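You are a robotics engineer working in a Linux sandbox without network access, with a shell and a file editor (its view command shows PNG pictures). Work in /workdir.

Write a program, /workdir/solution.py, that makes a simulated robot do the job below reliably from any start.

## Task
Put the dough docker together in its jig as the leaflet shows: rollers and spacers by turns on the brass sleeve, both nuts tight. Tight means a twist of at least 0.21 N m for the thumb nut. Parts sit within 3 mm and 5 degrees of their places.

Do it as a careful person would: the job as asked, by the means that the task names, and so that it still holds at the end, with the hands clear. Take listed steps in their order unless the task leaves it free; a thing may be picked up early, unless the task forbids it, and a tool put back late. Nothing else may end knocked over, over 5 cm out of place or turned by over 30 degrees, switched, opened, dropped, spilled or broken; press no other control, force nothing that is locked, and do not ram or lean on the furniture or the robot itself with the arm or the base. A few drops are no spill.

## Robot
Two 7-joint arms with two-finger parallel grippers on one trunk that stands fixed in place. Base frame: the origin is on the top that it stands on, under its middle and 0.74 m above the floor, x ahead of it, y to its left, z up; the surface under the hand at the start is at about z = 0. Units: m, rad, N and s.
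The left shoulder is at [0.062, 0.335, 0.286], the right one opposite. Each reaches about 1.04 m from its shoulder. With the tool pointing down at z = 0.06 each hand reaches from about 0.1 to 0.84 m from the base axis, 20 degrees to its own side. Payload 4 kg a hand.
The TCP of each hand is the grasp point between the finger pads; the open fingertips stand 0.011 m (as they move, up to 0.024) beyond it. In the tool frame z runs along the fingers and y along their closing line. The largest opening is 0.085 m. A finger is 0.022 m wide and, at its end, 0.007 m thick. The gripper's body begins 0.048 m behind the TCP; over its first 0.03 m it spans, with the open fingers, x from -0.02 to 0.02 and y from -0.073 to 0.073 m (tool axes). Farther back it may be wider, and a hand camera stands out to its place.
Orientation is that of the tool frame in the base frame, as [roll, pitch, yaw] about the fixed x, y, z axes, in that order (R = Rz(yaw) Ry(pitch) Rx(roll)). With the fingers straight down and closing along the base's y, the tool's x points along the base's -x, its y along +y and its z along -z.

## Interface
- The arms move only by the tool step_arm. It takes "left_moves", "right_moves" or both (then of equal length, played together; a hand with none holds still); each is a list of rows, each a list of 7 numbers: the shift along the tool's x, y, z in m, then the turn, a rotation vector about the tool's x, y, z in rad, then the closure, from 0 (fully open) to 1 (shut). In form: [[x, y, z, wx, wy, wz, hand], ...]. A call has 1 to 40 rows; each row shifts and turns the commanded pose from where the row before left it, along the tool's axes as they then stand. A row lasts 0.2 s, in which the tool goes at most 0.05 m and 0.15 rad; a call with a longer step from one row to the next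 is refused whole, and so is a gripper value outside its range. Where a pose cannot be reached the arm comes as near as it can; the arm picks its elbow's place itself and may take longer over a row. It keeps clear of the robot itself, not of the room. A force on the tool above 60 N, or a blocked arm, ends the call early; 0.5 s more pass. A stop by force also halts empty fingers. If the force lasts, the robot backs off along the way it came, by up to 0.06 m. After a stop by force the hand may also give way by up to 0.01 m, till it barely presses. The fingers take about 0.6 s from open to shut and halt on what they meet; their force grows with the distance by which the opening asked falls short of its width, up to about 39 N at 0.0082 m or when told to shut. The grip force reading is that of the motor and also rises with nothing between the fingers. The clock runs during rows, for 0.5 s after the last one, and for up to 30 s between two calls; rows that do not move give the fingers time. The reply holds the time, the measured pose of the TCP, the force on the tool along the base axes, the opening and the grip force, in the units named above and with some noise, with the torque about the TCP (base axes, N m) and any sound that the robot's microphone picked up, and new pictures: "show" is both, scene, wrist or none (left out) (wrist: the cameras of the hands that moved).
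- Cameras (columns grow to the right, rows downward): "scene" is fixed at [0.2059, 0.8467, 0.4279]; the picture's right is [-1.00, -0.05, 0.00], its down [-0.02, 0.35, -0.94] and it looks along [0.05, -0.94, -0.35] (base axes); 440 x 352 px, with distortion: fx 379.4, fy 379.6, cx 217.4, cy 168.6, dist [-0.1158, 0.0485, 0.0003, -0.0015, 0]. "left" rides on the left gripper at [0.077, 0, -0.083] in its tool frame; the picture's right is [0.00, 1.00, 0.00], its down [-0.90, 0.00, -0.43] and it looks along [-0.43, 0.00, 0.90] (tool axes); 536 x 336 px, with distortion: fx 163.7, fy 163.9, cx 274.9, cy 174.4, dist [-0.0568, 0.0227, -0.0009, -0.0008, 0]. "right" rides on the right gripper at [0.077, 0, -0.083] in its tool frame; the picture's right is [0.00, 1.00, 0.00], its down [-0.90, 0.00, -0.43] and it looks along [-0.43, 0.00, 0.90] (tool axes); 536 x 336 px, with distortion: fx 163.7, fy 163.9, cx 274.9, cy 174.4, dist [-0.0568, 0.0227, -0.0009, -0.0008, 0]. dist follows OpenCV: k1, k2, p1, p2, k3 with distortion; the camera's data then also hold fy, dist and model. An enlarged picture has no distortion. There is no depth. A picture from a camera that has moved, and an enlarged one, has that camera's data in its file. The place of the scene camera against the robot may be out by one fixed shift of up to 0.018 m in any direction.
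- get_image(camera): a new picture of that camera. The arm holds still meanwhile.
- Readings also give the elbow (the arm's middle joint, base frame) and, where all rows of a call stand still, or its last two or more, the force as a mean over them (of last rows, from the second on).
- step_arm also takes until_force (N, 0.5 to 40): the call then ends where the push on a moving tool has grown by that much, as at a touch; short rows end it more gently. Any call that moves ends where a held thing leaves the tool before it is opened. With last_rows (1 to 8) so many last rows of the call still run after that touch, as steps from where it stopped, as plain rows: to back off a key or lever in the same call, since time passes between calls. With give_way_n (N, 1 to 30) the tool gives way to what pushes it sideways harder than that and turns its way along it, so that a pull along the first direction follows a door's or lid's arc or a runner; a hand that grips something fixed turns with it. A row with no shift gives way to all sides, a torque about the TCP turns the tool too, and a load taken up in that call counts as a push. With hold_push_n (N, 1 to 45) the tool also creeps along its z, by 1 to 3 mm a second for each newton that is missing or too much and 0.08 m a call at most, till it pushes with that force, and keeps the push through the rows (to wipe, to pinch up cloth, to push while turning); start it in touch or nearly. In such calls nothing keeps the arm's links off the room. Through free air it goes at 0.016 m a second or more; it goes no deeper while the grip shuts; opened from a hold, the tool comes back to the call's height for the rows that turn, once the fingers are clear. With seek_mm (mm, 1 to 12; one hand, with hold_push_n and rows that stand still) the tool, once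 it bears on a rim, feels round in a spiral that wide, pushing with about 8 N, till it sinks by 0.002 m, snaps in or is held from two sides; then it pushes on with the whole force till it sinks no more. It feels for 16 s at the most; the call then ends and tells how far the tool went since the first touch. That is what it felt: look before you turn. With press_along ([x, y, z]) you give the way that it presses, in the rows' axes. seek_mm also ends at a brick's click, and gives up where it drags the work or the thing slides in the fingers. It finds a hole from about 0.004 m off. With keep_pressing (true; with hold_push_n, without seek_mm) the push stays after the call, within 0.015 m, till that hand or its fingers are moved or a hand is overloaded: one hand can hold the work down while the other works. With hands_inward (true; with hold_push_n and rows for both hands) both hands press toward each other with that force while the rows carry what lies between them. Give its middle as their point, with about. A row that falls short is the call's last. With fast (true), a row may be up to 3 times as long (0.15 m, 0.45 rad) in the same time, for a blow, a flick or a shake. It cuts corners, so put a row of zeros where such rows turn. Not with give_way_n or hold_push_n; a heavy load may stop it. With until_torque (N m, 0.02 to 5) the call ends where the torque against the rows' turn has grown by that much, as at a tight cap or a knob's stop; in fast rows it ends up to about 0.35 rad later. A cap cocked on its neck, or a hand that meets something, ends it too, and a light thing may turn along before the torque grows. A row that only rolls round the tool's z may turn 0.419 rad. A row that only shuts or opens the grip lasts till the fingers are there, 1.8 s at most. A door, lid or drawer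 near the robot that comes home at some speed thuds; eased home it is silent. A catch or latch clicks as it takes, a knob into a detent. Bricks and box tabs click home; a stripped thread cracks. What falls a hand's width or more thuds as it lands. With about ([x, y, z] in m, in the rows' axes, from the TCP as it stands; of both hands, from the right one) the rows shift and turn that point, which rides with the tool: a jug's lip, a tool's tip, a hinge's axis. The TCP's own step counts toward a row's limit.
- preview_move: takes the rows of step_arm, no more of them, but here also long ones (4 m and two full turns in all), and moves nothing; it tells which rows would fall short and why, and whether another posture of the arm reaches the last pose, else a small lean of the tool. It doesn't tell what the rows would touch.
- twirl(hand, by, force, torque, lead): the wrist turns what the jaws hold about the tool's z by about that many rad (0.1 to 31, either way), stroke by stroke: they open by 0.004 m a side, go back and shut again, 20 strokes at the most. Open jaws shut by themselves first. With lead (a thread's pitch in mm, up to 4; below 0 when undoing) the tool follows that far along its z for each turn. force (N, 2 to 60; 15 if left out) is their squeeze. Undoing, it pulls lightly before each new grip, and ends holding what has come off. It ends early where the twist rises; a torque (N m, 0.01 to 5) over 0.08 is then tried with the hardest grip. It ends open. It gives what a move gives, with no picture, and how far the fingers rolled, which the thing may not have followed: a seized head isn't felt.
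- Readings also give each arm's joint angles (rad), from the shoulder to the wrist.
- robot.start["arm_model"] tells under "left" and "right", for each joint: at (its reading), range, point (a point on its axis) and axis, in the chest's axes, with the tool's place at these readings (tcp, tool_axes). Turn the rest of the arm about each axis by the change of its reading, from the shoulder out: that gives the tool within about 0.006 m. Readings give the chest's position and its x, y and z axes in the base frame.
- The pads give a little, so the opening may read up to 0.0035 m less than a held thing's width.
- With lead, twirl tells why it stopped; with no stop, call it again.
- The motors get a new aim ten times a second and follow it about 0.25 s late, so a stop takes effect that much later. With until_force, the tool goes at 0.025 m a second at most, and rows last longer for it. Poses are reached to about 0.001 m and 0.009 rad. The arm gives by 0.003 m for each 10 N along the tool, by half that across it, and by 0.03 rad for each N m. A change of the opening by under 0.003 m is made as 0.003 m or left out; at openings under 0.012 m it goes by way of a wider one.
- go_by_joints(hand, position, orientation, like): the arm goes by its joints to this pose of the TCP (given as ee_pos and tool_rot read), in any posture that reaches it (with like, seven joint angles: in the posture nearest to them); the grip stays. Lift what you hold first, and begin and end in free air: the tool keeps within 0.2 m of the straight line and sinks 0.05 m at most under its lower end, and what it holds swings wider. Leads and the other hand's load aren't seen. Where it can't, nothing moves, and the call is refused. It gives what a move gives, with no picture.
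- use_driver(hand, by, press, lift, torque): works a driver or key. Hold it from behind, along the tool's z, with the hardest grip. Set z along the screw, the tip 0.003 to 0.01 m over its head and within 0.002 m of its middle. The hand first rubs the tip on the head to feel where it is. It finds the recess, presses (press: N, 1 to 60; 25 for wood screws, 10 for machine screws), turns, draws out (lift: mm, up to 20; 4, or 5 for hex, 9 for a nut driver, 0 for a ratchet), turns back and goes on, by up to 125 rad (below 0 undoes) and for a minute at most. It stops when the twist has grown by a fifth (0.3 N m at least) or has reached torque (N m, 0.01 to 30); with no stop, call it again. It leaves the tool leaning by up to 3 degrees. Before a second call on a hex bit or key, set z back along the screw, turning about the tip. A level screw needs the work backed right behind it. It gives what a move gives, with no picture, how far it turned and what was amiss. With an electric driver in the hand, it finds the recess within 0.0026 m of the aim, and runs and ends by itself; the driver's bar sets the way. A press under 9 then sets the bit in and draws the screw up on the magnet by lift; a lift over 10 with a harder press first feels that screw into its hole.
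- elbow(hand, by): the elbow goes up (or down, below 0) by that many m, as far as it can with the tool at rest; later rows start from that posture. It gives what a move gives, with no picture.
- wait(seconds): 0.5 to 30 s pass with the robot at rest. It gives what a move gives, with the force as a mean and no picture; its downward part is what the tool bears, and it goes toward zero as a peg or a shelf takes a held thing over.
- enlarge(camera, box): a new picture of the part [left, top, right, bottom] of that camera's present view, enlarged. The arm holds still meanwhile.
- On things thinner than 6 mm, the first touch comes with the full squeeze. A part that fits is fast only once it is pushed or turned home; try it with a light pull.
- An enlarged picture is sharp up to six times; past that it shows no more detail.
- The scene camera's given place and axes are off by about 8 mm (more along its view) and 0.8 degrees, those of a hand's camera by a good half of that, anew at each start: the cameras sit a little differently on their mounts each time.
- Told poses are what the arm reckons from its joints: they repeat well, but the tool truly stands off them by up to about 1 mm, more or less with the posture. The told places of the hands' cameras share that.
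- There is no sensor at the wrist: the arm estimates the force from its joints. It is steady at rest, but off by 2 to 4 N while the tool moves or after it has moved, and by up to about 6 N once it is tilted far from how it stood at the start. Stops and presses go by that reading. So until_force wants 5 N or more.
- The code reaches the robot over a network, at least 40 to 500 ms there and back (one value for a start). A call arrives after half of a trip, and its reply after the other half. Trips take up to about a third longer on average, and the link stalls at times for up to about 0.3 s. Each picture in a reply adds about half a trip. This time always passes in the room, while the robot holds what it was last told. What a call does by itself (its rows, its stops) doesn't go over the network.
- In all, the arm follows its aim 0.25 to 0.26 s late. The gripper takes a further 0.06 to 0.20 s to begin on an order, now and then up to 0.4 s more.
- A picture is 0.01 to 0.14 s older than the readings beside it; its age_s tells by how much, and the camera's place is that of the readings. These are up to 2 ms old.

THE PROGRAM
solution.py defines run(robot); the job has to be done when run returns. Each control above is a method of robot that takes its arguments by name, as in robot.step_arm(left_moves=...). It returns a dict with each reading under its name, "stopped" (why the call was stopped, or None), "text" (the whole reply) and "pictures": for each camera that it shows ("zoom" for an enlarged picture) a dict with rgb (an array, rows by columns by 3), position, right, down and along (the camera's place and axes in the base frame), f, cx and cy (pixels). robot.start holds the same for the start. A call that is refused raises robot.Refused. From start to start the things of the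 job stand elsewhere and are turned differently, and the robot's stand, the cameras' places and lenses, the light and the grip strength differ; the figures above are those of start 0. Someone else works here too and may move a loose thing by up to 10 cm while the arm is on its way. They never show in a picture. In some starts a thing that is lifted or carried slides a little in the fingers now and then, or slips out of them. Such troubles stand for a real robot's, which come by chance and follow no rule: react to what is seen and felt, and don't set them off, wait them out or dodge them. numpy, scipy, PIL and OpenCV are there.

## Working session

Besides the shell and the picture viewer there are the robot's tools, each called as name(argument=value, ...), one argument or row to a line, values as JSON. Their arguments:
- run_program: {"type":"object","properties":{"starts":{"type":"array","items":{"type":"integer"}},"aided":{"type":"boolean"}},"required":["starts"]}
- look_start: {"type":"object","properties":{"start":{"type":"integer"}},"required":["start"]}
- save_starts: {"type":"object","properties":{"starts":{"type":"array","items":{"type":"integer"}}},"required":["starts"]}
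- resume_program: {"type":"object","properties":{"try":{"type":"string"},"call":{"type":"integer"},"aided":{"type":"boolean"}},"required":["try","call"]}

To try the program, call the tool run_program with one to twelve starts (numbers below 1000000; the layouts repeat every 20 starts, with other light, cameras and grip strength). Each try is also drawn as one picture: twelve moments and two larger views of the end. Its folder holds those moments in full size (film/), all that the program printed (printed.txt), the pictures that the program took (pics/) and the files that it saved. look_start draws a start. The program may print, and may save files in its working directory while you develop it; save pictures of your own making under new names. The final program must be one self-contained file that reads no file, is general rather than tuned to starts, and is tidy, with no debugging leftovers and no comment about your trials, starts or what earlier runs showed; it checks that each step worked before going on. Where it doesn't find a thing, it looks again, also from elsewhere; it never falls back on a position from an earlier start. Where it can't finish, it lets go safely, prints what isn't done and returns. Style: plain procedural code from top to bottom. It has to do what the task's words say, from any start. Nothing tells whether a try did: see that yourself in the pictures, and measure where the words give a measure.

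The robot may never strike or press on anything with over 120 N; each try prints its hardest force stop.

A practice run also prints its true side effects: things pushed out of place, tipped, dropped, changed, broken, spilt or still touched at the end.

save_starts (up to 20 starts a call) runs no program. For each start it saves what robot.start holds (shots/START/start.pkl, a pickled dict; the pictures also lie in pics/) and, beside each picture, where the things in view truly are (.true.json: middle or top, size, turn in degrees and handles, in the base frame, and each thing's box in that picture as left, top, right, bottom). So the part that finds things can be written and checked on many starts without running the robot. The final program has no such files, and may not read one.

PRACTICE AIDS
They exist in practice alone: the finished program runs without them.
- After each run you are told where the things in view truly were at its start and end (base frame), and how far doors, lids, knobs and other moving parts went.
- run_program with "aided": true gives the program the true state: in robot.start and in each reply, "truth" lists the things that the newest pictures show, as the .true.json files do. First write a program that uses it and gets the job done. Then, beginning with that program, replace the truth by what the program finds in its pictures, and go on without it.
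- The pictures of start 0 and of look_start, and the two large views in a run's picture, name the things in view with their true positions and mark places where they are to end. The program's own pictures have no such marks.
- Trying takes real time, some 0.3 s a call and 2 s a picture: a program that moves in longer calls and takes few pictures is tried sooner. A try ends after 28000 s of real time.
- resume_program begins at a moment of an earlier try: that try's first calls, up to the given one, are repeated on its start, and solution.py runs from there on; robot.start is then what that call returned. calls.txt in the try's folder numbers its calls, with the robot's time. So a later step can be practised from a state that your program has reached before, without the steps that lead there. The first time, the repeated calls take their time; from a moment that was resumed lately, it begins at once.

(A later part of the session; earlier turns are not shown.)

```bash
cd /workdir/runs/016_start41
ls -l --time-style=full-iso o_*.jpg | awk '{print substr($7,1,8),$9}' | awk 'NR%9==1' | tr '\n' ';'; ls -l --time-style=full-iso log.txt film.png solution.py| awk '{print $7,$9}'; awk '$2>400 && $2<412' calls.txt | tr '\n' ';'; echo; awk '$2>1070 && $2<1092' calls.txt | tr '\n' ';'; echo;  awk '$2>1204' calls.txt | tr '\n' ';'; ls film
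```

```text
01:43:15 o_0128.8_ex.jpg;01:45:01 o_0252.8_ex.jpg;01:47:03 o_0387.7_ex.jpg;01:48:27 o_0468.8_hand.jpg;01:50:23 o_0554.9_hand.jpg;01:52:36 o_0670.5_on.jpg;01:54:13 o_0763.4_hand.jpg;01:56:27 o_0869.8_hand.jpg;00:00:00.000000000 film.png
02:23:42.342630436 log.txt
01:41:27.919726446 solution.py
277 401.1 s go_by_joints;278 401.2 s preview_move;279 403.1 s step_arm;280 403.2 s enlarge;281 403.4 s enlarge;282 404.8 s step_arm;283 406.6 s step_arm;284 407.8 s step_arm;285 407.8 s preview_move;286 409.0 s step_arm;287 409.3 s enlarge;288 409.5 s enlarge;289 410.9 s step_arm;
684 1072.2 s twirl;685 1073.3 s step_arm;686 1077.1 s step_arm;687 1077.8 s step_arm;688 1078.6 s step_arm;689 1079.4 s step_arm;690 1080.1 s step_arm;691 1080.9 s step_arm;692 1081.7 s step_arm;693 1082.4 s step_arm;694 1083.2 s step_arm;695 1083.9 s step_arm;696 1084.7 s step_arm;697 1086.2 s step_arm;698 1087.0 s step_arm;699 1087.7 s step_arm;700 1088.5 s step_arm;701 1089.2 s step_arm;702 1090.0 s step_arm;703 1090.8 s step_arm;704 1091.5 s step_arm;
842 1204.6 s step_arm;843 1205.4 s step_arm;844 1207.3 s step_arm;845 1208.5 s step_arm;846 1209.3 s step_arm;847 1210.0 s step_arm;848 1212.0 s go_by_joints;849 1213.4 s step_arm;850 1219.5 s go_by_joints;851 1219.6 s preview_move;852 1221.3 s step_arm;853 1221.4 s enlarge;854 1221.5 s preview_move;855 1223.8 s step_arm;856 1223.9 s enlarge;857 1224.0 s preview_move;858 1226.4 s step_arm;859 1226.4 s enlarge;860 1228.2 s step_arm;00_0s.png
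01_38s.png
02_82s.png
03_143s.png
04_204s.png
05_282s.png
06_389s.png
07_536s.png
08_712s.png
09_879s.png
10_1054s.png
11_1228s.png
```

View /workdir/runs/016_start41/film.png

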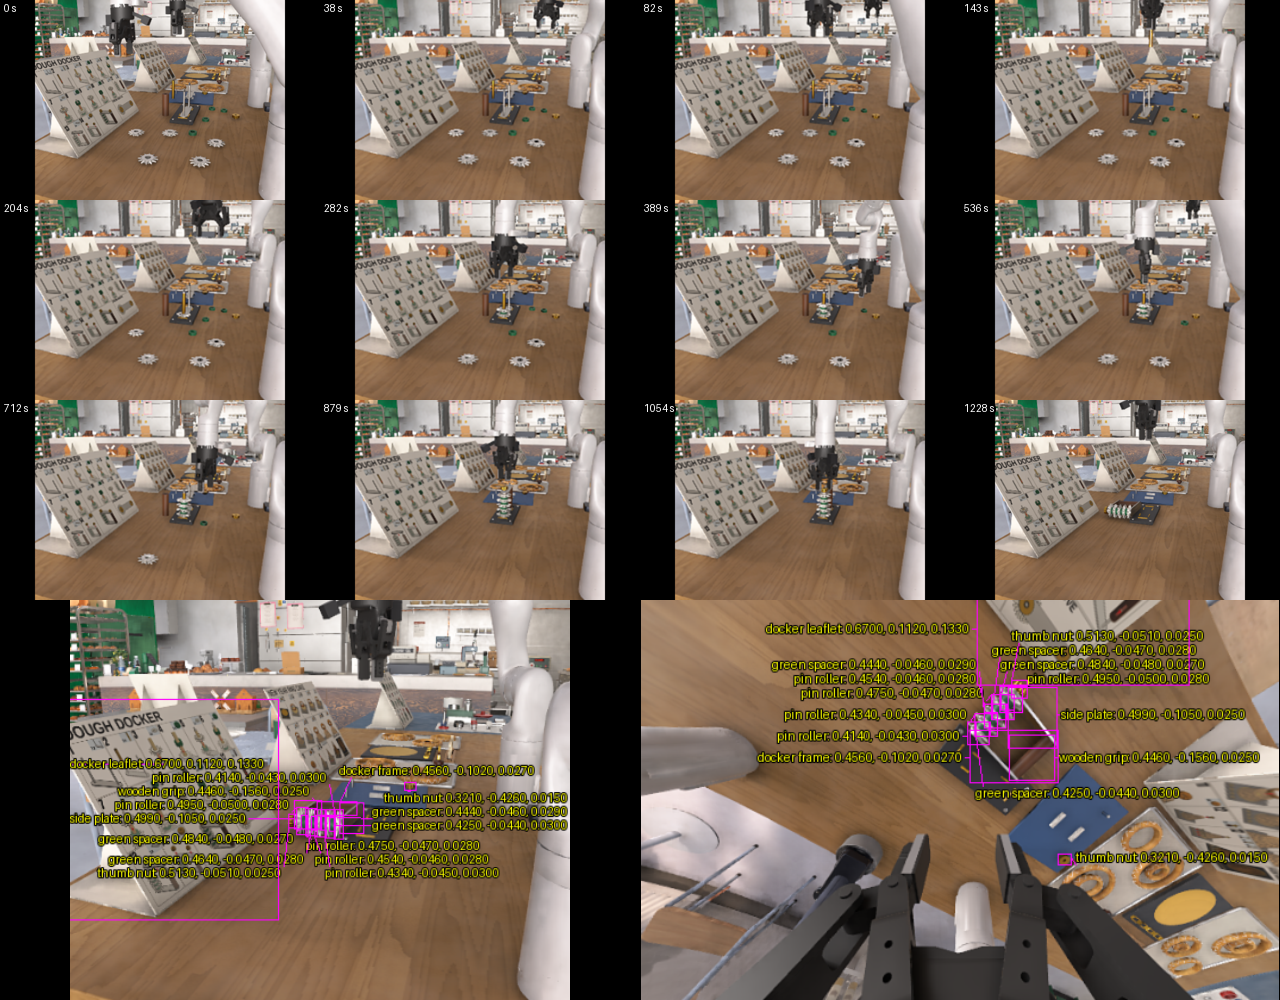

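```bash
cd /workdir; wc -l src/*.py dev/*.py; cat build.sh; cat src/1_head.py src/2_arm.py
```

```text
  112 src/1_head.py
  185 src/2_arm.py
  229 src/3_see.py
  150 src/4_find.py
  201 src/5_plan.py
  218 src/6_look.py
  232 src/7_job.py
   29 dev/collect.py
   65 dev/log.py
 1421 total
#!/bin/bash
cd /workdir; python3 - "$@" <<'P'
import glob,sys
t='\n\n\n'.join(open(f).read().strip('\n') for f in sorted(glob.glob('src/*.py'))+sys.argv[1:])+'\n'
open('solution.py','w').write(t); compile(t,'solution.py','exec'); print(t.count('\n'),'lines')
P
"""Puts the dough docker together in its jig, in the order of the leaflet.

The hand cameras find the jig, the parts and what stands in the way, and are calibrated on the jig.
Each part is looked at before it is taken, measured in the fingers, threaded on under a force limit
and looked at again in its place. Lengths are in metres, angles in radians; a pose is (place, axes).
"""
from itertools import combinations, product
from types import SimpleNamespace as Record

import cv2
import numpy as np
from scipy.spatial import cKDTree
from scipy.spatial.transform import Rotation

X, Y, Z = np.eye(3)
DOWN = np.diag([-1.0, 1.0, -1.0])
HANDS = ("right", "left")

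# The robot.
UPPER_ARM, FOREARM, WRIST_TO_TCP = 0.4208, 0.3143, 0.3095
WIDEST, HALF_PAD = 0.0853, 0.011
TRAVEL_HEIGHT, PARK_HEIGHT, HOVER = 0.33, 0.42, 0.06

# The frame in its jig. The jig's x runs from the wooden grip's post to the rollers' post.
POST_X, POST_RADIUS = 0.055, 0.004
BOARD_TOP, FRAME_TOP, SLEEVE_TOP, PLATE_TOP, POST_TOP = 0.008, 0.017, 0.109, 0.114, 0.126
THREAD_PITCH_MM, SNUG, TIGHT, TOO_TIGHT = 1.25, 0.33, 0.27, 0.55

# The parts, each about its own z: radius, half its height, radius of the bore, width between the pads,
# how far below its top the fingertips go, and the least and most area of its patch in a picture.
SHAPES = {
    "sleeve": Record(radius=0.007, half=0.046, bore=0.0045, width=0.014, depth=0.030, patch=(1.2e-4, 4e-3)),
    "roller": Record(radius=0.0171, half=0.005, bore=0.0075, width=0.054, depth=0.0085, patch=(7e-4, 4e-3)),
    "spacer": Record(radius=0.0139, half=0.005, bore=0.0075, width=0.028, depth=0.008, patch=(1.8e-4, 1.4e-3)),
    "grip": Record(radius=0.0139, half=0.046, bore=0.0045, width=0.028, depth=0.030, patch=(4e-4, 7e-3)),
    "plate": Record(radius=0.016, half=0.0025, bore=0.0045, width=0.032, depth=0.008, patch=(2.5e-3, 9e-3)),
    "nut": Record(radius=0.0145, half=0.005, bore=0.0042, width=0.030, depth=0.0095, patch=(2e-4, 1.6e-3)),
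}
TUBES = ("sleeve", "grip")
PIN_STEP, PIN_REACH = np.pi / 6, 0.028
CHAMFER, COLLAR, PLATE_REST = 0.001, 0.004, 0.018

# What the program knows at any moment; begin() fills it.
S = Record()


class Stuck(Exception):
    """The job cannot go on."""


# ---------------------------------------------------------------- geometry

def unit(v):
    return v / np.linalg.norm(v, axis=-1, keepdims=True)


def apart(a, b):
    return float(np.linalg.norm(np.subtract(a, b)))


def rot(vector):
    return cv2.Rodrigues(np.asarray(vector, float))[0]


def turn_between(R0, R1):
    """The rotation vector from R0 to R1, in the axes of R0."""
    return Rotation.from_matrix(R0.T @ R1).as_rotvec()


def swing(a, b):
    """The least rotation that lays direction a on direction b."""
    across = np.cross(a, b)
    return rot(across / (np.linalg.norm(across) + 1e-12) * np.arctan2(np.linalg.norm(across), a @ b))


def heading(v):
    return np.arctan2(v[1], v[0])


def bearing(angle):
    return np.array([np.cos(angle), np.sin(angle), 0.0])


def wrapped(angle, period=2 * np.pi):
    return (angle + period / 2) % period - period / 2


def at_height(p, z):
    return np.array([p[0], p[1], z])


def grid(step, *reaches):
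    """Shifts a step apart that go either way along each of these vectors, as far as it is long."""
    counts = [round(np.linalg.norm(reach) / step) for reach in reaches]
    return np.array(list(product(*[np.linspace(-1, 1, 2 * count + 1) for count in counts]))) @ np.array(reaches)


def thing(kind, p, R=np.eye(3)):
    return Record(kind=kind, p=np.array(p, float), R=np.array(R), score=0.0, clutter=np.zeros((0, 4)))


def upright(part):
    return abs(part.R[2, 2]) > 0.9


def underside(kind):
    """How far a part reaches below its middle; the nut has a collar under its knurled head."""
    return SHAPES[kind].half + (COLLAR if kind == "nut" else 0.0)


def on_jig(x, z):
    return at_height(S.jig.p + x * S.jig.R[:, 0], z)
# ---------------------------------------------------------------- the arms

def call(control, **arguments):
    reply = getattr(S.robot, control)(**arguments)
    S.now.update(reply)
    return reply


def tool(hand):
    return np.array(S.now[hand + "_ee_pos"]), Rotation.from_euler("xyz", S.now[hand + "_tool_rot"]).as_matrix()


def joints(hand):
    return np.array(S.now[hand + "_joint angles"])


def opening(hand):
    return S.now[hand + "_gripper_width"]


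def fingertip(width):
    """How far the fingertips stand beyond the TCP; they swing on a link."""
    return np.sqrt(0.05715 ** 2 - (width / 2 - 0.0049) ** 2) - 0.032


def read_arm(hand):
    """The shoulder's place, the joints' senses and the tool's axes with all joints at zero."""
    model = S.robot.start["arm_model"][hand]
    R, senses = np.eye(3), []
    for angle, axis in zip(model["at"], np.array(model["axis"])):
        senses.append(np.sign((R @ axis).sum()))
        R = R @ rot(-angle * axis)
    shoulder = at_height(model["point"][0], model["point"][1][2]) + S.robot.start["chest position"]
    return Record(shoulder=shoulder, senses=np.array(senses), axes=R @ np.array(model["tool_axes"]).T,
                  limits=np.array(model["range"]))


def zyz(R):
    return np.array([np.arctan2(R[1, 2], R[0, 2]), np.arccos(np.clip(R[2, 2], -1, 1)), np.arctan2(R[2, 1], -R[2, 0])])


def posture(hand, pose, swivel=0.0):
    """Joint angles, elbow and wrist for a pose, with the elbow up; None if the arm cannot take it."""
    arm, (p, R) = S.arms[hand], pose
    wrist = p - WRIST_TO_TCP * R[:, 2]
    span = apart(wrist, arm.shoulder)
    if not 0.255 < span < 0.724:
        return None
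    out = (wrist - arm.shoulder) / span
    hinge = rot(swivel * out) @ unit(np.array([-out[1], out[0], 0.0]))
    lift = np.arccos((UPPER_ARM ** 2 + span ** 2 - FOREARM ** 2) / (2 * UPPER_ARM * span))
    bend = np.arccos((span ** 2 - UPPER_ARM ** 2 - FOREARM ** 2) / (2 * UPPER_ARM * FOREARM))
    along = rot(-lift * hinge) @ out
    upper = np.c_[np.cross(hinge, along), hinge, along]
    angles = np.r_[zyz(upper), bend, zyz((upper @ rot(bend * Y)).T @ R @ arm.axes.T)]
    for first in (0, 4):
        if abs(angles[first + 2 if first == 0 else first]) > 2.0:
            angles[first:first + 3] = wrapped(angles[first:first + 3] * [1, -1, 1] + [np.pi, 0, np.pi])
    angles *= arm.senses
    room = np.minimum(angles - arm.limits[:, 0], arm.limits[:, 1] - angles)
    if room[[0, 1, 2, 4, 6]].min() < 0.15 or room[5] < 0.06 or abs(angles[5]) < 0.2:
        return None
    return Record(angles=angles, elbow=arm.shoulder + UPPER_ARM * along, wrist=wrist, span=span)


def rows_along(hand, poses, step):
    """The rows of step_arm that lead from the commanded pose through these poses."""
    (p, R), rows = S.aim[hand], []
    closure = float(np.clip(1 - S.asked[hand] / WIDEST, 0, 1))
    for p1, R1 in poses:
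        turn = turn_between(R, R1)
        count = int(np.ceil(max(apart(p, p1) / step, np.linalg.norm(turn) / 0.1, 1)))
        for k in range(count):
            rows.append([*((R @ rot(turn * k / count)).T @ (p1 - p) / count), *(turn / count), closure])
        p, R = p1, R1
    return np.array(rows).tolist()


def move(hand, poses, step=0.03, **options):
    """Moves on straight lines through the poses and comes to rest; tells whether the tool got there."""
    rows = rows_along(hand, poses + poses[-1:], step)
    for first in range(0, len(rows), 40):
        stopped = call("step_arm", **{hand + "_moves": rows[first:first + 40]}, **options)["stopped"]
        if stopped:
            break
    p, R = tool(hand)
    arrived = not stopped and apart(p, poses[-1][0]) < 0.003 and np.linalg.norm(turn_between(R, poses[-1][1])) < 0.03
    S.aim[hand] = (poses[-1][0] + 0.2 * (p - poses[-1][0]), poses[-1][1]) if arrived else (p, R)
    return arrived


def shifted(hand, by):
    return S.aim[hand][0] + by, S.aim[hand][1]


def would_arrive(hand, poses):
    return "fall short" not in S.robot.preview_move(**{hand + "_moves": rows_along(hand, poses, 0.1)})["text"]


def set_fingers(hand, width):
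    S.asked[hand] = width
    call("step_arm", **{hand + "_moves": rows_along(hand, [S.aim[hand]] * 3, 1.0)})


def swing_to(hand, pose, angles):
    """Goes by the joints from one high pose to another; tells whether the tool got there."""
    try:
        call("go_by_joints", hand=hand, position=pose[0].tolist(), like=angles.tolist(),
             orientation=Rotation.from_matrix(pose[1]).as_euler("xyz").tolist())
    except S.robot.Refused:
        return False
    arrived = not S.now["stopped"] and apart(tool(hand)[0], pose[0]) < 0.003
    S.aim[hand] = pose if arrived else tool(hand)
    return arrived


def overhead(hand, pose, height):
    """The pose at this height above the given one, drawn in as far as the arm's reach needs."""
    p, R = at_height(pose[0], max(height, pose[0][2])), pose[1]
    out = p - WRIST_TO_TCP * R[:, 2] - S.arms[hand].shoulder
    level = np.hypot(out[0], out[1])
    return p - at_height(out, 0) * max(0.0, 1 - np.sqrt(0.70 ** 2 - out[2] ** 2) / level), R


def travel_height(hand):
    return TRAVEL_HEIGHT + (0.04 if hand in S.held and S.held[hand].kind in TUBES else 0.0)


def rise(hand):
    """Lifts the hand to the height at which it travels: straight up at first."""
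    if S.aim[hand][0][2] < travel_height(hand) - 0.01:
        low = overhead(hand, S.aim[hand], min(S.aim[hand][0][2] + HOVER, travel_height(hand)))
        move(hand, [low, overhead(hand, low, travel_height(hand))])


def park(hand):
    """Puts the hand high up beside its own shoulder, out of the other one's way."""
    side = np.sign(S.arms[hand].shoulder[1])
    place = at_height(S.arms[hand].shoulder + 0.36 * bearing(1.15 * side), PARK_HEIGHT)
    if apart(tool(hand)[0], place) > 0.02:
        rise(hand)
        poses = [(place, rot(yaw * Z) @ DOWN) for yaw in np.arange(0, 2 * np.pi, 0.3)]
        options = [(pose, bent.angles) for pose in poses for bent in [posture(hand, pose)] if bent]
        for pose, angles in sorted(options, key=lambda option: apart(option[1], joints(hand)))[::4]:
            if swing_to(hand, pose, angles):
                return


def close_by(way):
    """Whether the tool is low and near enough to go straight to the first pose of a planned way."""
    off = S.aim[way.hand][0] - way.poses[0][0]
    return np.hypot(off[0], off[1]) < 0.045 and -0.045 < off[2] < 0.07 and apart(way.angles[1], joints(way.hand)) < 0.9


def go_high(way):
    """Goes to the top of a planned way; tells whether the tool got there."""
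    park(HANDS[1 - HANDS.index(way.hand)])
    S.busy, S.jig = way.hand, S.calibrated.get(way.hand, S.jig)
    rise(way.hand)
    there = apart(S.aim[way.hand][0], way.top[0]) < 0.02 and apart(way.angles[0], joints(way.hand)) < 0.15
    return there or swing_to(way.hand, way.top, way.angles[0])


def go_low(way):
    """Goes on to the first low pose of a planned way, if the arm can follow all of the way."""
    lead = [] if close_by(way) else [overhead(way.hand, way.poses[0], way.poses[0][0][2] + HOVER)]
    return would_arrive(way.hand, lead + way.poses) and move(way.hand, lead + way.poses[:1])


def go(plan):
    """Goes to the first low pose of the best open way that plan gives; returns that way, or None."""
    refused = []
    while len(refused) < 6:
        way = plan(refused)
        if way is None or (close_by(way) and way.hand == S.busy or go_high(way)) and go_low(way):
            return way
        if lost(way.hand):
            break
        refused.append(way)
    return None


def lost(hand):
    """Whether what the hand should hold has left its fingers."""
    return hand in S.held and abs(opening(hand) - SHAPES[S.held[hand].kind].width + 0.001) > 0.0055
```

```bash
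cd /workdir; cat src/3_see.py src/4_find.py
```

```text
# ---------------------------------------------------------------- pictures

def camera_axes(picture):
    u, _, v = np.linalg.svd(np.c_[picture["right"], picture["down"], picture["along"]])
    return u @ v


def as_view(hand, picture):
    """A picture without distortion, with its camera and the pose of the tool that took it."""
    p, R = np.array(picture["position"]), camera_axes(picture)
    place, axes = S.mount[hand]
    return Record(hand=hand, p=p, R=R, f=picture["f"], c=np.array([picture["cx"], picture["cy"]]) - 0.5,
                  rgb=picture["rgb"], tone=np.log(picture["rgb"].astype(np.float32) + 25), tensors={},
                  tool=(p - R @ axes.T @ place, R @ axes.T), holding=hand in S.held)


def look(hand, points=None, margin=0.03):
    """Takes a picture: all of the camera's view, or enlarged to hold the points and a margin round them."""
    lens = S.robot.start["pictures"][hand]
    size = np.array(lens["rgb"].shape[1::-1])
    box = np.r_[0, 0, size]
    if points is not None:
        (p, R), (place, axes) = tool(hand), S.mount[hand]
        around = np.reshape(points, (-1, 1, 3)) + margin * np.r_[np.eye(3), -np.eye(3)]
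        seen = ((around.reshape(-1, 3) - p) @ R - place) @ axes
        flat = np.clip(seen[:, :2] / np.maximum(seen[:, 2:], 0.02), -1.6, 1.6)
        r2 = (flat ** 2).sum(1, keepdims=True)
        pixels = [lens["cx"], lens["cy"]] + lens["f"] * flat * (1 + lens["dist"][0] * r2 + lens["dist"][1] * r2 ** 2)
        half = size / 2 * np.clip((np.ptp(pixels, axis=0) / size).max(), 1 / 6, 1)
        middle = np.clip((pixels.min(0) + pixels.max(0)) / 2, half, size - half)
        box = np.r_[middle - half, middle + half]
    return as_view(hand, S.robot.enlarge(camera=hand, box=np.round(box).astype(int).tolist())["pictures"]["zoom"])


def eye(view):
    """The camera's pose, corrected by what is known of how it sits on its mount."""
    error = S.mount_error[view.hand]
    return view.p + view.R @ error[:3], view.R @ rot(error[3:])


def project(view, points):
    p, R = eye(view)
    seen = (points - p) @ R
    return view.c + view.f * seen[..., :2] / np.maximum(seen[..., 2:], 1e-3)


def rays(view, pixels):
    flat = (np.asarray(pixels, float) - view.c) / view.f
    return unit(np.concatenate([flat, np.ones_like(flat[..., :1])], axis=-1)) @ eye(view)[1].T


def on_level(view, pixels, z):
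    """Where the pixels' rays meet the level z."""
    p, along = eye(view)[0], rays(view, pixels)
    return p + along * (z - p[2]) / np.minimum(along[..., 2:], -0.05)


def in_sight(view, pixels):
    """Which pixels lie in the picture and clear of the open gripper."""
    across, down = np.moveaxis((pixels - view.c) / view.f, -1, 0)
    behind_gripper = (down > 0.65) | ((down > 0.15) & (abs(across) > 0.3) & (abs(across) < 2.2 * down + 0.3))
    return ((pixels > 2) & (pixels < np.array(view.rgb.shape[1::-1]) - 3)).all(-1) & (view.holding | ~behind_gripper)


def sample(image, pixels):
    """The image's values at a rows-by-columns array of pixels."""
    return cv2.remap(image, pixels.astype(np.float32), None, cv2.INTER_LINEAR, borderMode=cv2.BORDER_REPLICATE)


# ---------------------------------------------------------------- outlines: rows of point and tangent

def arc(x, y, z, radius, first=0.0, last=2 * np.pi, count=32):
    a = first + (np.arange(count) + 0.5) / count * (last - first)
    return np.c_[x + radius * np.cos(a), y + radius * np.sin(a), np.full(count, z), -np.sin(a), np.cos(a), 0 * a]


def segment(a, b, count):
    a, b = np.array(a, float), np.array(b, float)
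    return np.c_[a + np.outer((np.arange(count) + 0.5) / count, b - a), np.tile(unit(b - a), (count, 1))]


def flanks(seen_from, x, radius, low, high, count):
    """The two sides of an upright cylinder."""
    towards = seen_from - x * X
    spread = np.arccos(min(1.0, radius / np.hypot(towards[0], towards[1])))
    feet = [x * X + radius * bearing(heading(towards) + side * spread) for side in (1, -1)]
    return [segment(foot + low * Z, foot + high * Z, count) for foot in feet] if spread > 0.3 else []


def hole(shape, x, end):
    """The bore's edge under its chamfer, and the chamfer's fainter rim, at one end of a part."""
    return [arc(x, 0, end * (shape.half - CHAMFER), shape.bore, count=24), arc(x, 0, end * shape.half, shape.bore + CHAMFER, count=8)]


def stadium(z):
    radius = SHAPES["plate"].radius
    return ([segment([-POST_X, s * radius, z], [POST_X, s * radius, z], 20) for s in (1, -1)]
            + [arc(s * POST_X, 0, z, radius, -s * np.pi / 2, (2 - s) * np.pi / 2, 12) for s in (1, -1)])


def jig_outline(seen_from):
    lines = stadium(FRAME_TOP - 0.0005)
    for s in (1, -1):
        z = 0.011 * (s * seen_from[:2] < [0.105, 0.045])
        lines += [segment([s * 0.105, -0.04, z[0]], [s * 0.105, 0.04, z[0]], 8),
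                  segment([-0.1, s * 0.045, z[1]], [0.1, s * 0.045, z[1]], 16),
                  arc(s * 0.094, 0.034, 0.013, 0.0047, count=12), arc(s * 0.094, -0.034, 0.013, 0.0047, count=12),
                  arc(s * POST_X, 0, POST_TOP, 0.003, count=12)]
        lines += flanks(seen_from, s * POST_X, POST_RADIUS, SLEEVE_TOP, POST_TOP - 0.001, 6)
    return lines


def round_outline(shape, seen_from):
    lines = flanks(seen_from, 0, shape.radius, -shape.half, shape.half, 24 if shape.half > 0.02 else 5)
    middle, spread = heading(seen_from), np.arccos(min(1.0, shape.radius / np.hypot(seen_from[0], seen_from[1])))
    for end in (1, -1):
        if end * seen_from[2] > shape.half + 0.15 * np.hypot(seen_from[0], seen_from[1]):
            lines += [arc(0, 0, end * shape.half, shape.radius)] + hole(shape, 0, end)
        elif spread > 0.3:
            lines.append(arc(0, 0, end * shape.half, shape.radius, middle - spread, middle + spread, 12))
    return lines


def outline(view, part):
    """The edges that a thing shows to the camera, in the base frame."""
    seen_from = part.R.T @ (eye(view)[0] - part.p)
    near = np.sign(seen_from[2])
    if part.kind == "jig":
        lines = jig_outline(seen_from)
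    elif part.kind == "post":
        lines = [arc(0, 0, 0, 0.003, count=24)] + flanks(seen_from, 0, POST_RADIUS, -0.011, -0.001, 10)
    elif part.kind == "plate":
        shape = SHAPES["plate"]
        lines = stadium(near * shape.half) + hole(shape, POST_X, near) + hole(shape, -POST_X, near)
    elif part.kind == "roller":
        shape = SHAPES["roller"]
        lines = [arc(0, 0, near * shape.half, shape.radius)] + hole(shape, 0, near)
        for R, s in product([rot(k * PIN_STEP * Z) for k in range(12)], (1, -1)):
            lines.append(segment(R @ [0.021, s * 0.003, 0], R @ [PIN_REACH, s * 0.0015, 0], 2))
    else:
        lines = round_outline(SHAPES[part.kind], seen_from)
    lines = np.vstack(lines)
    return part.p + lines[:, :3] @ part.R.T, lines[:, 3:] @ part.R.T


# ---------------------------------------------------------------- fitting outlines to pictures

def normals(view, points, tangents):
    along = project(view, points + 1e-4 * tangents) - project(view, points) + 1e-9
    return unit(along)[:, ::-1] * [-1, 1]


def pixels_per_metre(view, point):
    p, R = eye(view)
    return view.f / max((point - p) @ R[:, 2], 0.03)


def edge_directions(view, blur):
    """The doubled direction of the edge at each pixel, near unit length where the edge is clear."""
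    blur = max(0.8, round(blur * 2) / 2)
    if blur not in view.tensors:
        soft = cv2.GaussianBlur(view.tone, (0, 0), min(blur, 1.5))
        gx, gy = cv2.Sobel(soft, -1, 1, 0) / 8, cv2.Sobel(soft, -1, 0, 1) / 8
        tensor = np.dstack([(gx * gx - gy * gy).sum(2), (2 * gx * gy).sum(2), (gx * gx + gy * gy).sum(2)])
        view.tensors[blur] = cv2.GaussianBlur(tensor[..., :2] / (tensor[..., 2:] + 0.025 ** 2), (0, 0), blur * 0.7)
    return view.tensors[blur]


def agreement(view, part, shifts=np.zeros((1, 3)), blur=0.0):
    """How well the outline lies on edges, from about 0 to 1, for each shift of the thing."""
    points, tangents = outline(view, part)
    nx, ny = normals(view, points, tangents).T
    pixels = project(view, points + shifts[:, None])
    field = sample(edge_directions(view, blur * pixels_per_metre(view, part.p)), pixels)
    shown = in_sight(view, pixels)
    along = (field[..., 0] * (nx * nx - ny * ny) + field[..., 1] * 2 * nx * ny) * shown
    return along.sum(1) / np.maximum(shown.sum(1), 0.7 * len(points))


def search(view, part, step, reaches, turns=np.zeros((1, 3))):
    """Lays the thing where its outline agrees best, among turns and a grid of shifts."""
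    shifts = grid(step, *reaches)
    turned = [thing(part.kind, part.p, rot(turn) @ part.R) for turn in turns]
    scores = np.array([agreement(view, option, shifts, step / 2) for option in turned])
    best_turn, best_shift = np.unravel_index(scores.argmax(), scores.shape)
    part.p, part.R, part.score = part.p + shifts[best_shift], turned[best_turn].R, scores.max()


def edge_offsets(view, part, reach):
    """Outline points, how their pixels move with them, the pixel offsets to the nearest clear edges, and weights."""
    points, tangents = outline(view, part)
    pixels, across = project(view, points), normals(view, points, tangents)
    reach = max(2.0, reach * pixels_per_metre(view, part.p))
    steps = np.arange(-reach - 1, reach + 1.1, 0.5)
    soft = cv2.GaussianBlur(view.tone, (0, 0), 0.8)
    profile = sum(sample(soft, (pixels + side * across[:, ::-1] * [-1, 1])[:, None] + steps[:, None] * across[:, None])
                  for side in (-1.2, 0, 1.2)) / 3
    slope = np.linalg.norm(profile[:, 2:] - profile[:, :-2], axis=2)
    before, middle, after, steps = slope[:, :-2], slope[:, 1:-1], slope[:, 2:], steps[2:-2]
    merit = np.minimum(middle, 0.2) * (middle > before) * (middle >= after) * np.exp(-0.5 * (steps / reach) ** 2)
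    best = np.arange(len(points)), merit.argmax(1)
    offsets = steps[best[1]] + 0.25 * (before - after)[best] / np.minimum((before - 2 * middle + after)[best], -1e-6)
    weights = np.minimum(merit[best] / 0.06, 1) ** 2 * in_sight(view, pixels) / (1 + (2.5 * offsets / reach) ** 2)
    gains = np.stack([((project(view, points + 1e-5 * axis) - pixels) * across).sum(1) * 1e5 for axis in np.eye(3)], 1)
    return points, gains, offsets, weights


def fit(views, part, doubt, reaches=(0.002, 0.002, 0.0012, 0.0008, 0.0006, 0.0006), axes=np.eye(3), mount_doubt=None):
    """Refines a thing's pose on the edges in the views.

    doubt holds how far its shift and turn along the axes may be out; with mount_doubt the camera's
    seat on its mount is refined as well.
    """
    doubt = np.r_[doubt, np.full(6, 1e-9) if mount_doubt is None else mount_doubt]
    total = np.zeros(12)
    for reach in reaches:
        normal, pull = np.diag(1 / doubt ** 2), -total / doubt ** 2
        for view in views:
            points, gains, offsets, weights = edge_offsets(view, part, reach)
            p, R = eye(view)
            slopes = np.c_[gains @ axes, np.cross(points - part.p, gains) @ axes,
                           -gains @ R, -np.cross(points - p, gains) @ R]
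            normal += slopes.T @ (slopes * weights[:, None]) / 4
            pull += slopes.T @ (offsets * weights) / 4
        change = np.linalg.solve(normal, pull)
        total += change
        part.p, part.R = part.p + axes @ change[:3], rot(axes @ change[3:6]) @ part.R
        S.mount_error[views[0].hand] += change[6:]
    part.score = float(np.mean([agreement(view, part)[0] for view in views]))
# ---------------------------------------------------------------- recognising things

def colour_masks(view):
    """For each kind of thing, the pixels that have about its colour, judged against the wooden top's."""
    tone = cv2.GaussianBlur(np.log(view.rgb.astype(np.float32) + 8), (0, 0), 0.8)
    values = np.dstack([tone[..., 1], tone[..., 0] - tone[..., 1], tone[..., 2] - tone[..., 1]])
    woody = (values[..., 1] - values[..., 2] > 0.2) & (values[..., 1] > 0.03)
    if woody.mean() > 0.3 or view.hand not in S.wood:
        S.wood[view.hand] = np.median(values[woody], axis=0)
    light, red, blue = np.moveaxis(values - S.wood[view.hand], -1, 0)
    grey, brass = (abs(red + 0.22) < 0.14) & (abs(blue - 0.35) < 0.2), blue < -0.22
    masks = {"board": (red < -0.36) & (blue > 0.5), "jig": grey & (light < -0.1), "plate": grey & (light > -0.1),
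             "roller": grey & (light > 0.25), "spacer": (red < -0.42) & (blue < 0.3),
             "nut": brass | (light > 0.45) & (blue < 0.32), "grip": (light < -0.25) & (red > 0.03),
             "sleeve": brass | (light < -0.3) & (red > -0.35) & (blue < 0.3)}
    masks["wood"] = (abs(red) < 0.1) & (abs(blue) < 0.16) & (light > -0.45) & ~masks["grip"]
    masks["empty"] = masks["wood"] | masks["board"]
    return masks


def within(view, mask, points):
    """Which of the points show in the mask."""
    pixels = project(view, points)
    columns, rows = np.clip(np.round(pixels), 0, np.array(mask.shape[::-1]) - 1).astype(int).T
    return in_sight(view, pixels) & (mask[rows, columns] > 0)


def cover(view, part):
    """The mask of the pixels that a part takes up."""
    corners = np.round(np.clip(project(view, outline(view, part)[0]), -9999, 9999)).astype(np.int32)
    return cv2.fillConvexPoly(np.zeros(view.rgb.shape[:2], np.uint8), cv2.convexHull(corners), 1) > 0


def tint(view, mask, part):
    """The share of a part's pixels that lie in the mask."""
    covered = cover(view, part)
    return (mask & covered).sum() / max(covered.sum(), 1)


def patches(view, mask, least, most):
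    """The middle pixels of the mask's patches whose area on the top lies between these bounds."""
    found = []
    for contour in cv2.findContours(mask.astype(np.uint8), cv2.RETR_LIST, cv2.CHAIN_APPROX_NONE)[0]:
        if len(contour) > 12 and cv2.contourArea(contour, True) < 0:
            rim = cv2.convexHull(contour)[:, 0].astype(float)
            area = cv2.contourArea(on_level(view, rim, 0.005)[:, :2].astype(np.float32))
            if least < area < most and rays(view, rim)[:, 2].max() < -0.4:
                found.append(np.array(cv2.minAreaRect(contour)[0]))
    return found


def attitudes(kind):
    """The axes in which a thing may lie: those of it standing, and those of it leaning or fallen over."""
    period, count = {"jig": (np.pi, 36), "plate": (np.pi, 36), "roller": (PIN_STEP, 6)}.get(kind, (1.0, 1))
    standing = [rot(k * period / count * Z) for k in range(count)]
    if kind in TUBES:
        return standing, [rot(np.pi / 2 * bearing(angle)) for angle in np.arange(0, np.pi, np.pi / 24)]
    tilts = {"jig": (), "plate": (), "roller": (0.3,)}.get(kind, (0.4, 0.8, 1.2, np.pi / 2))
    return standing, [rot(tilt * bearing(angle)) @ R for tilt in tilts for angle in np.arange(12) * np.pi / 6 for R in standing[::2]]


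def resting_height(kind, R):
    """How high a part's middle is above what it rests on."""
    return underside(kind) * abs(R[2, 2]) + SHAPES[kind].radius * np.hypot(R[0, 2], R[1, 2])


def recognise(view, kind, pixel, span, step, height=None):
    """The thing of this kind that best explains the edges round a pixel, however it lies."""
    best = thing(kind, 0 * Z)
    for choices, handicap in zip(attitudes(kind), (0.0, 0.04)):
        support = PLATE_REST if kind == "plate" else BOARD_TOP / 2
        options = [thing(kind, on_level(view, pixel, support + resting_height(kind, R) if height is None else height), R)
                   for R in choices]
        for option in options:
            search(view, option, step, [span * X, span * Y])
        for option in sorted(options, key=lambda option: -option.score)[:3]:
            lean = 0.2 if handicap else 1e-6
            fit([view], option, [span, span, 0.006, lean, lean, 0.1], step * np.array([2, 1.5, 1, 0.7, 0.5]))
            if option.score > best.score + handicap:
                best = option
        if best.score > 0.75:
            break
    return best


def out_of_question(view, kind, pixel):
    """Whether a pixel shows the docker itself, a tall thing of the room or a place beyond all reach."""
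    ray = np.array([on_level(view, pixel, z) for z in np.arange(0.005, POST_TOP, 0.01)])
    for x in (0.0,) if kind == "plate" else (POST_X, -POST_X):
        if np.hypot(*(ray - on_jig(x, 0))[:, :2].T).min() < 0.022:
            return True
    beside = np.hypot(*(S.room[:, None, :2] - ray[2:, :2]).T).T
    return ((beside < 0.01) & (S.room[:, 2:3] > ray[2:, 2])).any() or all(
        apart(ray[0, :2], S.arms[hand].shoulder[:2]) > 0.95 for hand in S.calibrated)


def note_parts(view, kinds):
    """Brings the list of loose parts, and of bare spots, up to date with a picture."""
    masks = colour_masks(view)
    S.parts = [part for part in S.parts if not in_sight(view, project(view, outline(view, part)[0])).all()
               or tint(view, masks["empty"], part) < 0.85]
    for kind in kinds:
        for pixel in patches(view, masks[kind], *SHAPES[kind].patch):
            if out_of_question(view, kind, pixel):
                continue
            part = recognise(view, kind, pixel, 0.014 if kind in TUBES else 0.006, 0.002)
            if part.score > 0.52 and tint(view, masks[kind], part) > (0.22 if kind == "sleeve" else 0.38):
                rivals = [other for other in S.parts if apart(other.p[:2], part.p[:2]) < 0.02]
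                if not rivals:
                    S.parts.append(part)
                elif part.score > rivals[0].score:
                    vars(rivals[0]).update(vars(part))
    disc = np.vstack([arc(0, 0, 0, radius)[:, :3] for radius in (0.01, 0.025, 0.04)])
    for spot in at_height(np.round(eye(view)[0] / 0.05) * 0.05, 0) + grid(0.05, 0.25 * X, 0.25 * Y):
        if within(view, masks["wood"], spot + disc).all() and all(apart(spot, other) > 0.01 for other in S.bare):
            S.bare.append(spot)


def stereo_points(first, second):
    """The places of the pixels that match between two pictures taken side by side."""
    (p, R), baseline = eye(first), eye(second)[0] - eye(first)[0]
    right = unit(baseline)
    down = unit(np.cross(R[:, 2], right))
    axes = np.c_[right, down, np.cross(right, down)]
    flat = np.dstack(np.meshgrid(np.arange(-360, 260), np.arange(-170, 170))) / first.f
    along = np.dstack([flat, np.ones(flat.shape[:2])]) @ axes.T
    pixels = [project(view, eye(view)[0] + along) for view in (first, second)]
    matcher = cv2.StereoSGBM_create(0, 96, 7, P1=1200, P2=4700, disp12MaxDiff=1, uniquenessRatio=12,
                                    speckleWindowSize=80, speckleRange=1)
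    disparity = matcher.compute(sample(first.rgb, pixels[0]), sample(second.rgb, pixels[1])) / 16
    points = p + along * (first.f * np.linalg.norm(baseline) / np.maximum(disparity, 1))[..., None]
    return points[in_sight(first, pixels[0]) & in_sight(second, project(second, points)) & (disparity > 8)]


def map_room(pairs):
    """Columns for the tall things round the work, such as the leaflets."""
    points = np.vstack([stereo_points(*pair) for pair in pairs])
    points = points[(points[:, 2] > 0.04) & (points[:, 2] < 0.3)]
    for view in [view for pair in pairs for view in pair]:
        seen_through = cv2.erode(colour_masks(view)["empty"].astype(np.uint8), np.ones((5, 5)))
        points = points[~within(view, seen_through, points)]
    known = [*robot_columns()[:, :2], on_jig(POST_X, 0)[:2], on_jig(-POST_X, 0)[:2]]
    for place, radius in zip(known, [0.11] * (len(known) - 2) + [0.06] * 2):
        points = points[np.hypot(*(points[:, :2] - place).T) > radius]
    cells, index = np.unique(np.round(points[:, :2] / 0.015), axis=0, return_inverse=True)
    heights = [points[index.ravel() == k, 2] for k in range(len(cells))]
    S.room = np.array([[*(0.015 * cell), np.percentile(z, 90) + 0.01, 0.011] for cell, z in zip(cells, heights)
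                       if len(z) >= 8]).reshape(-1, 4)
    crowd = np.array([len(near) for near in cKDTree(S.room[:, :2]).query_ball_point(S.room[:, :2], 0.06)], int)
    S.room = S.room[crowd >= 14]
```

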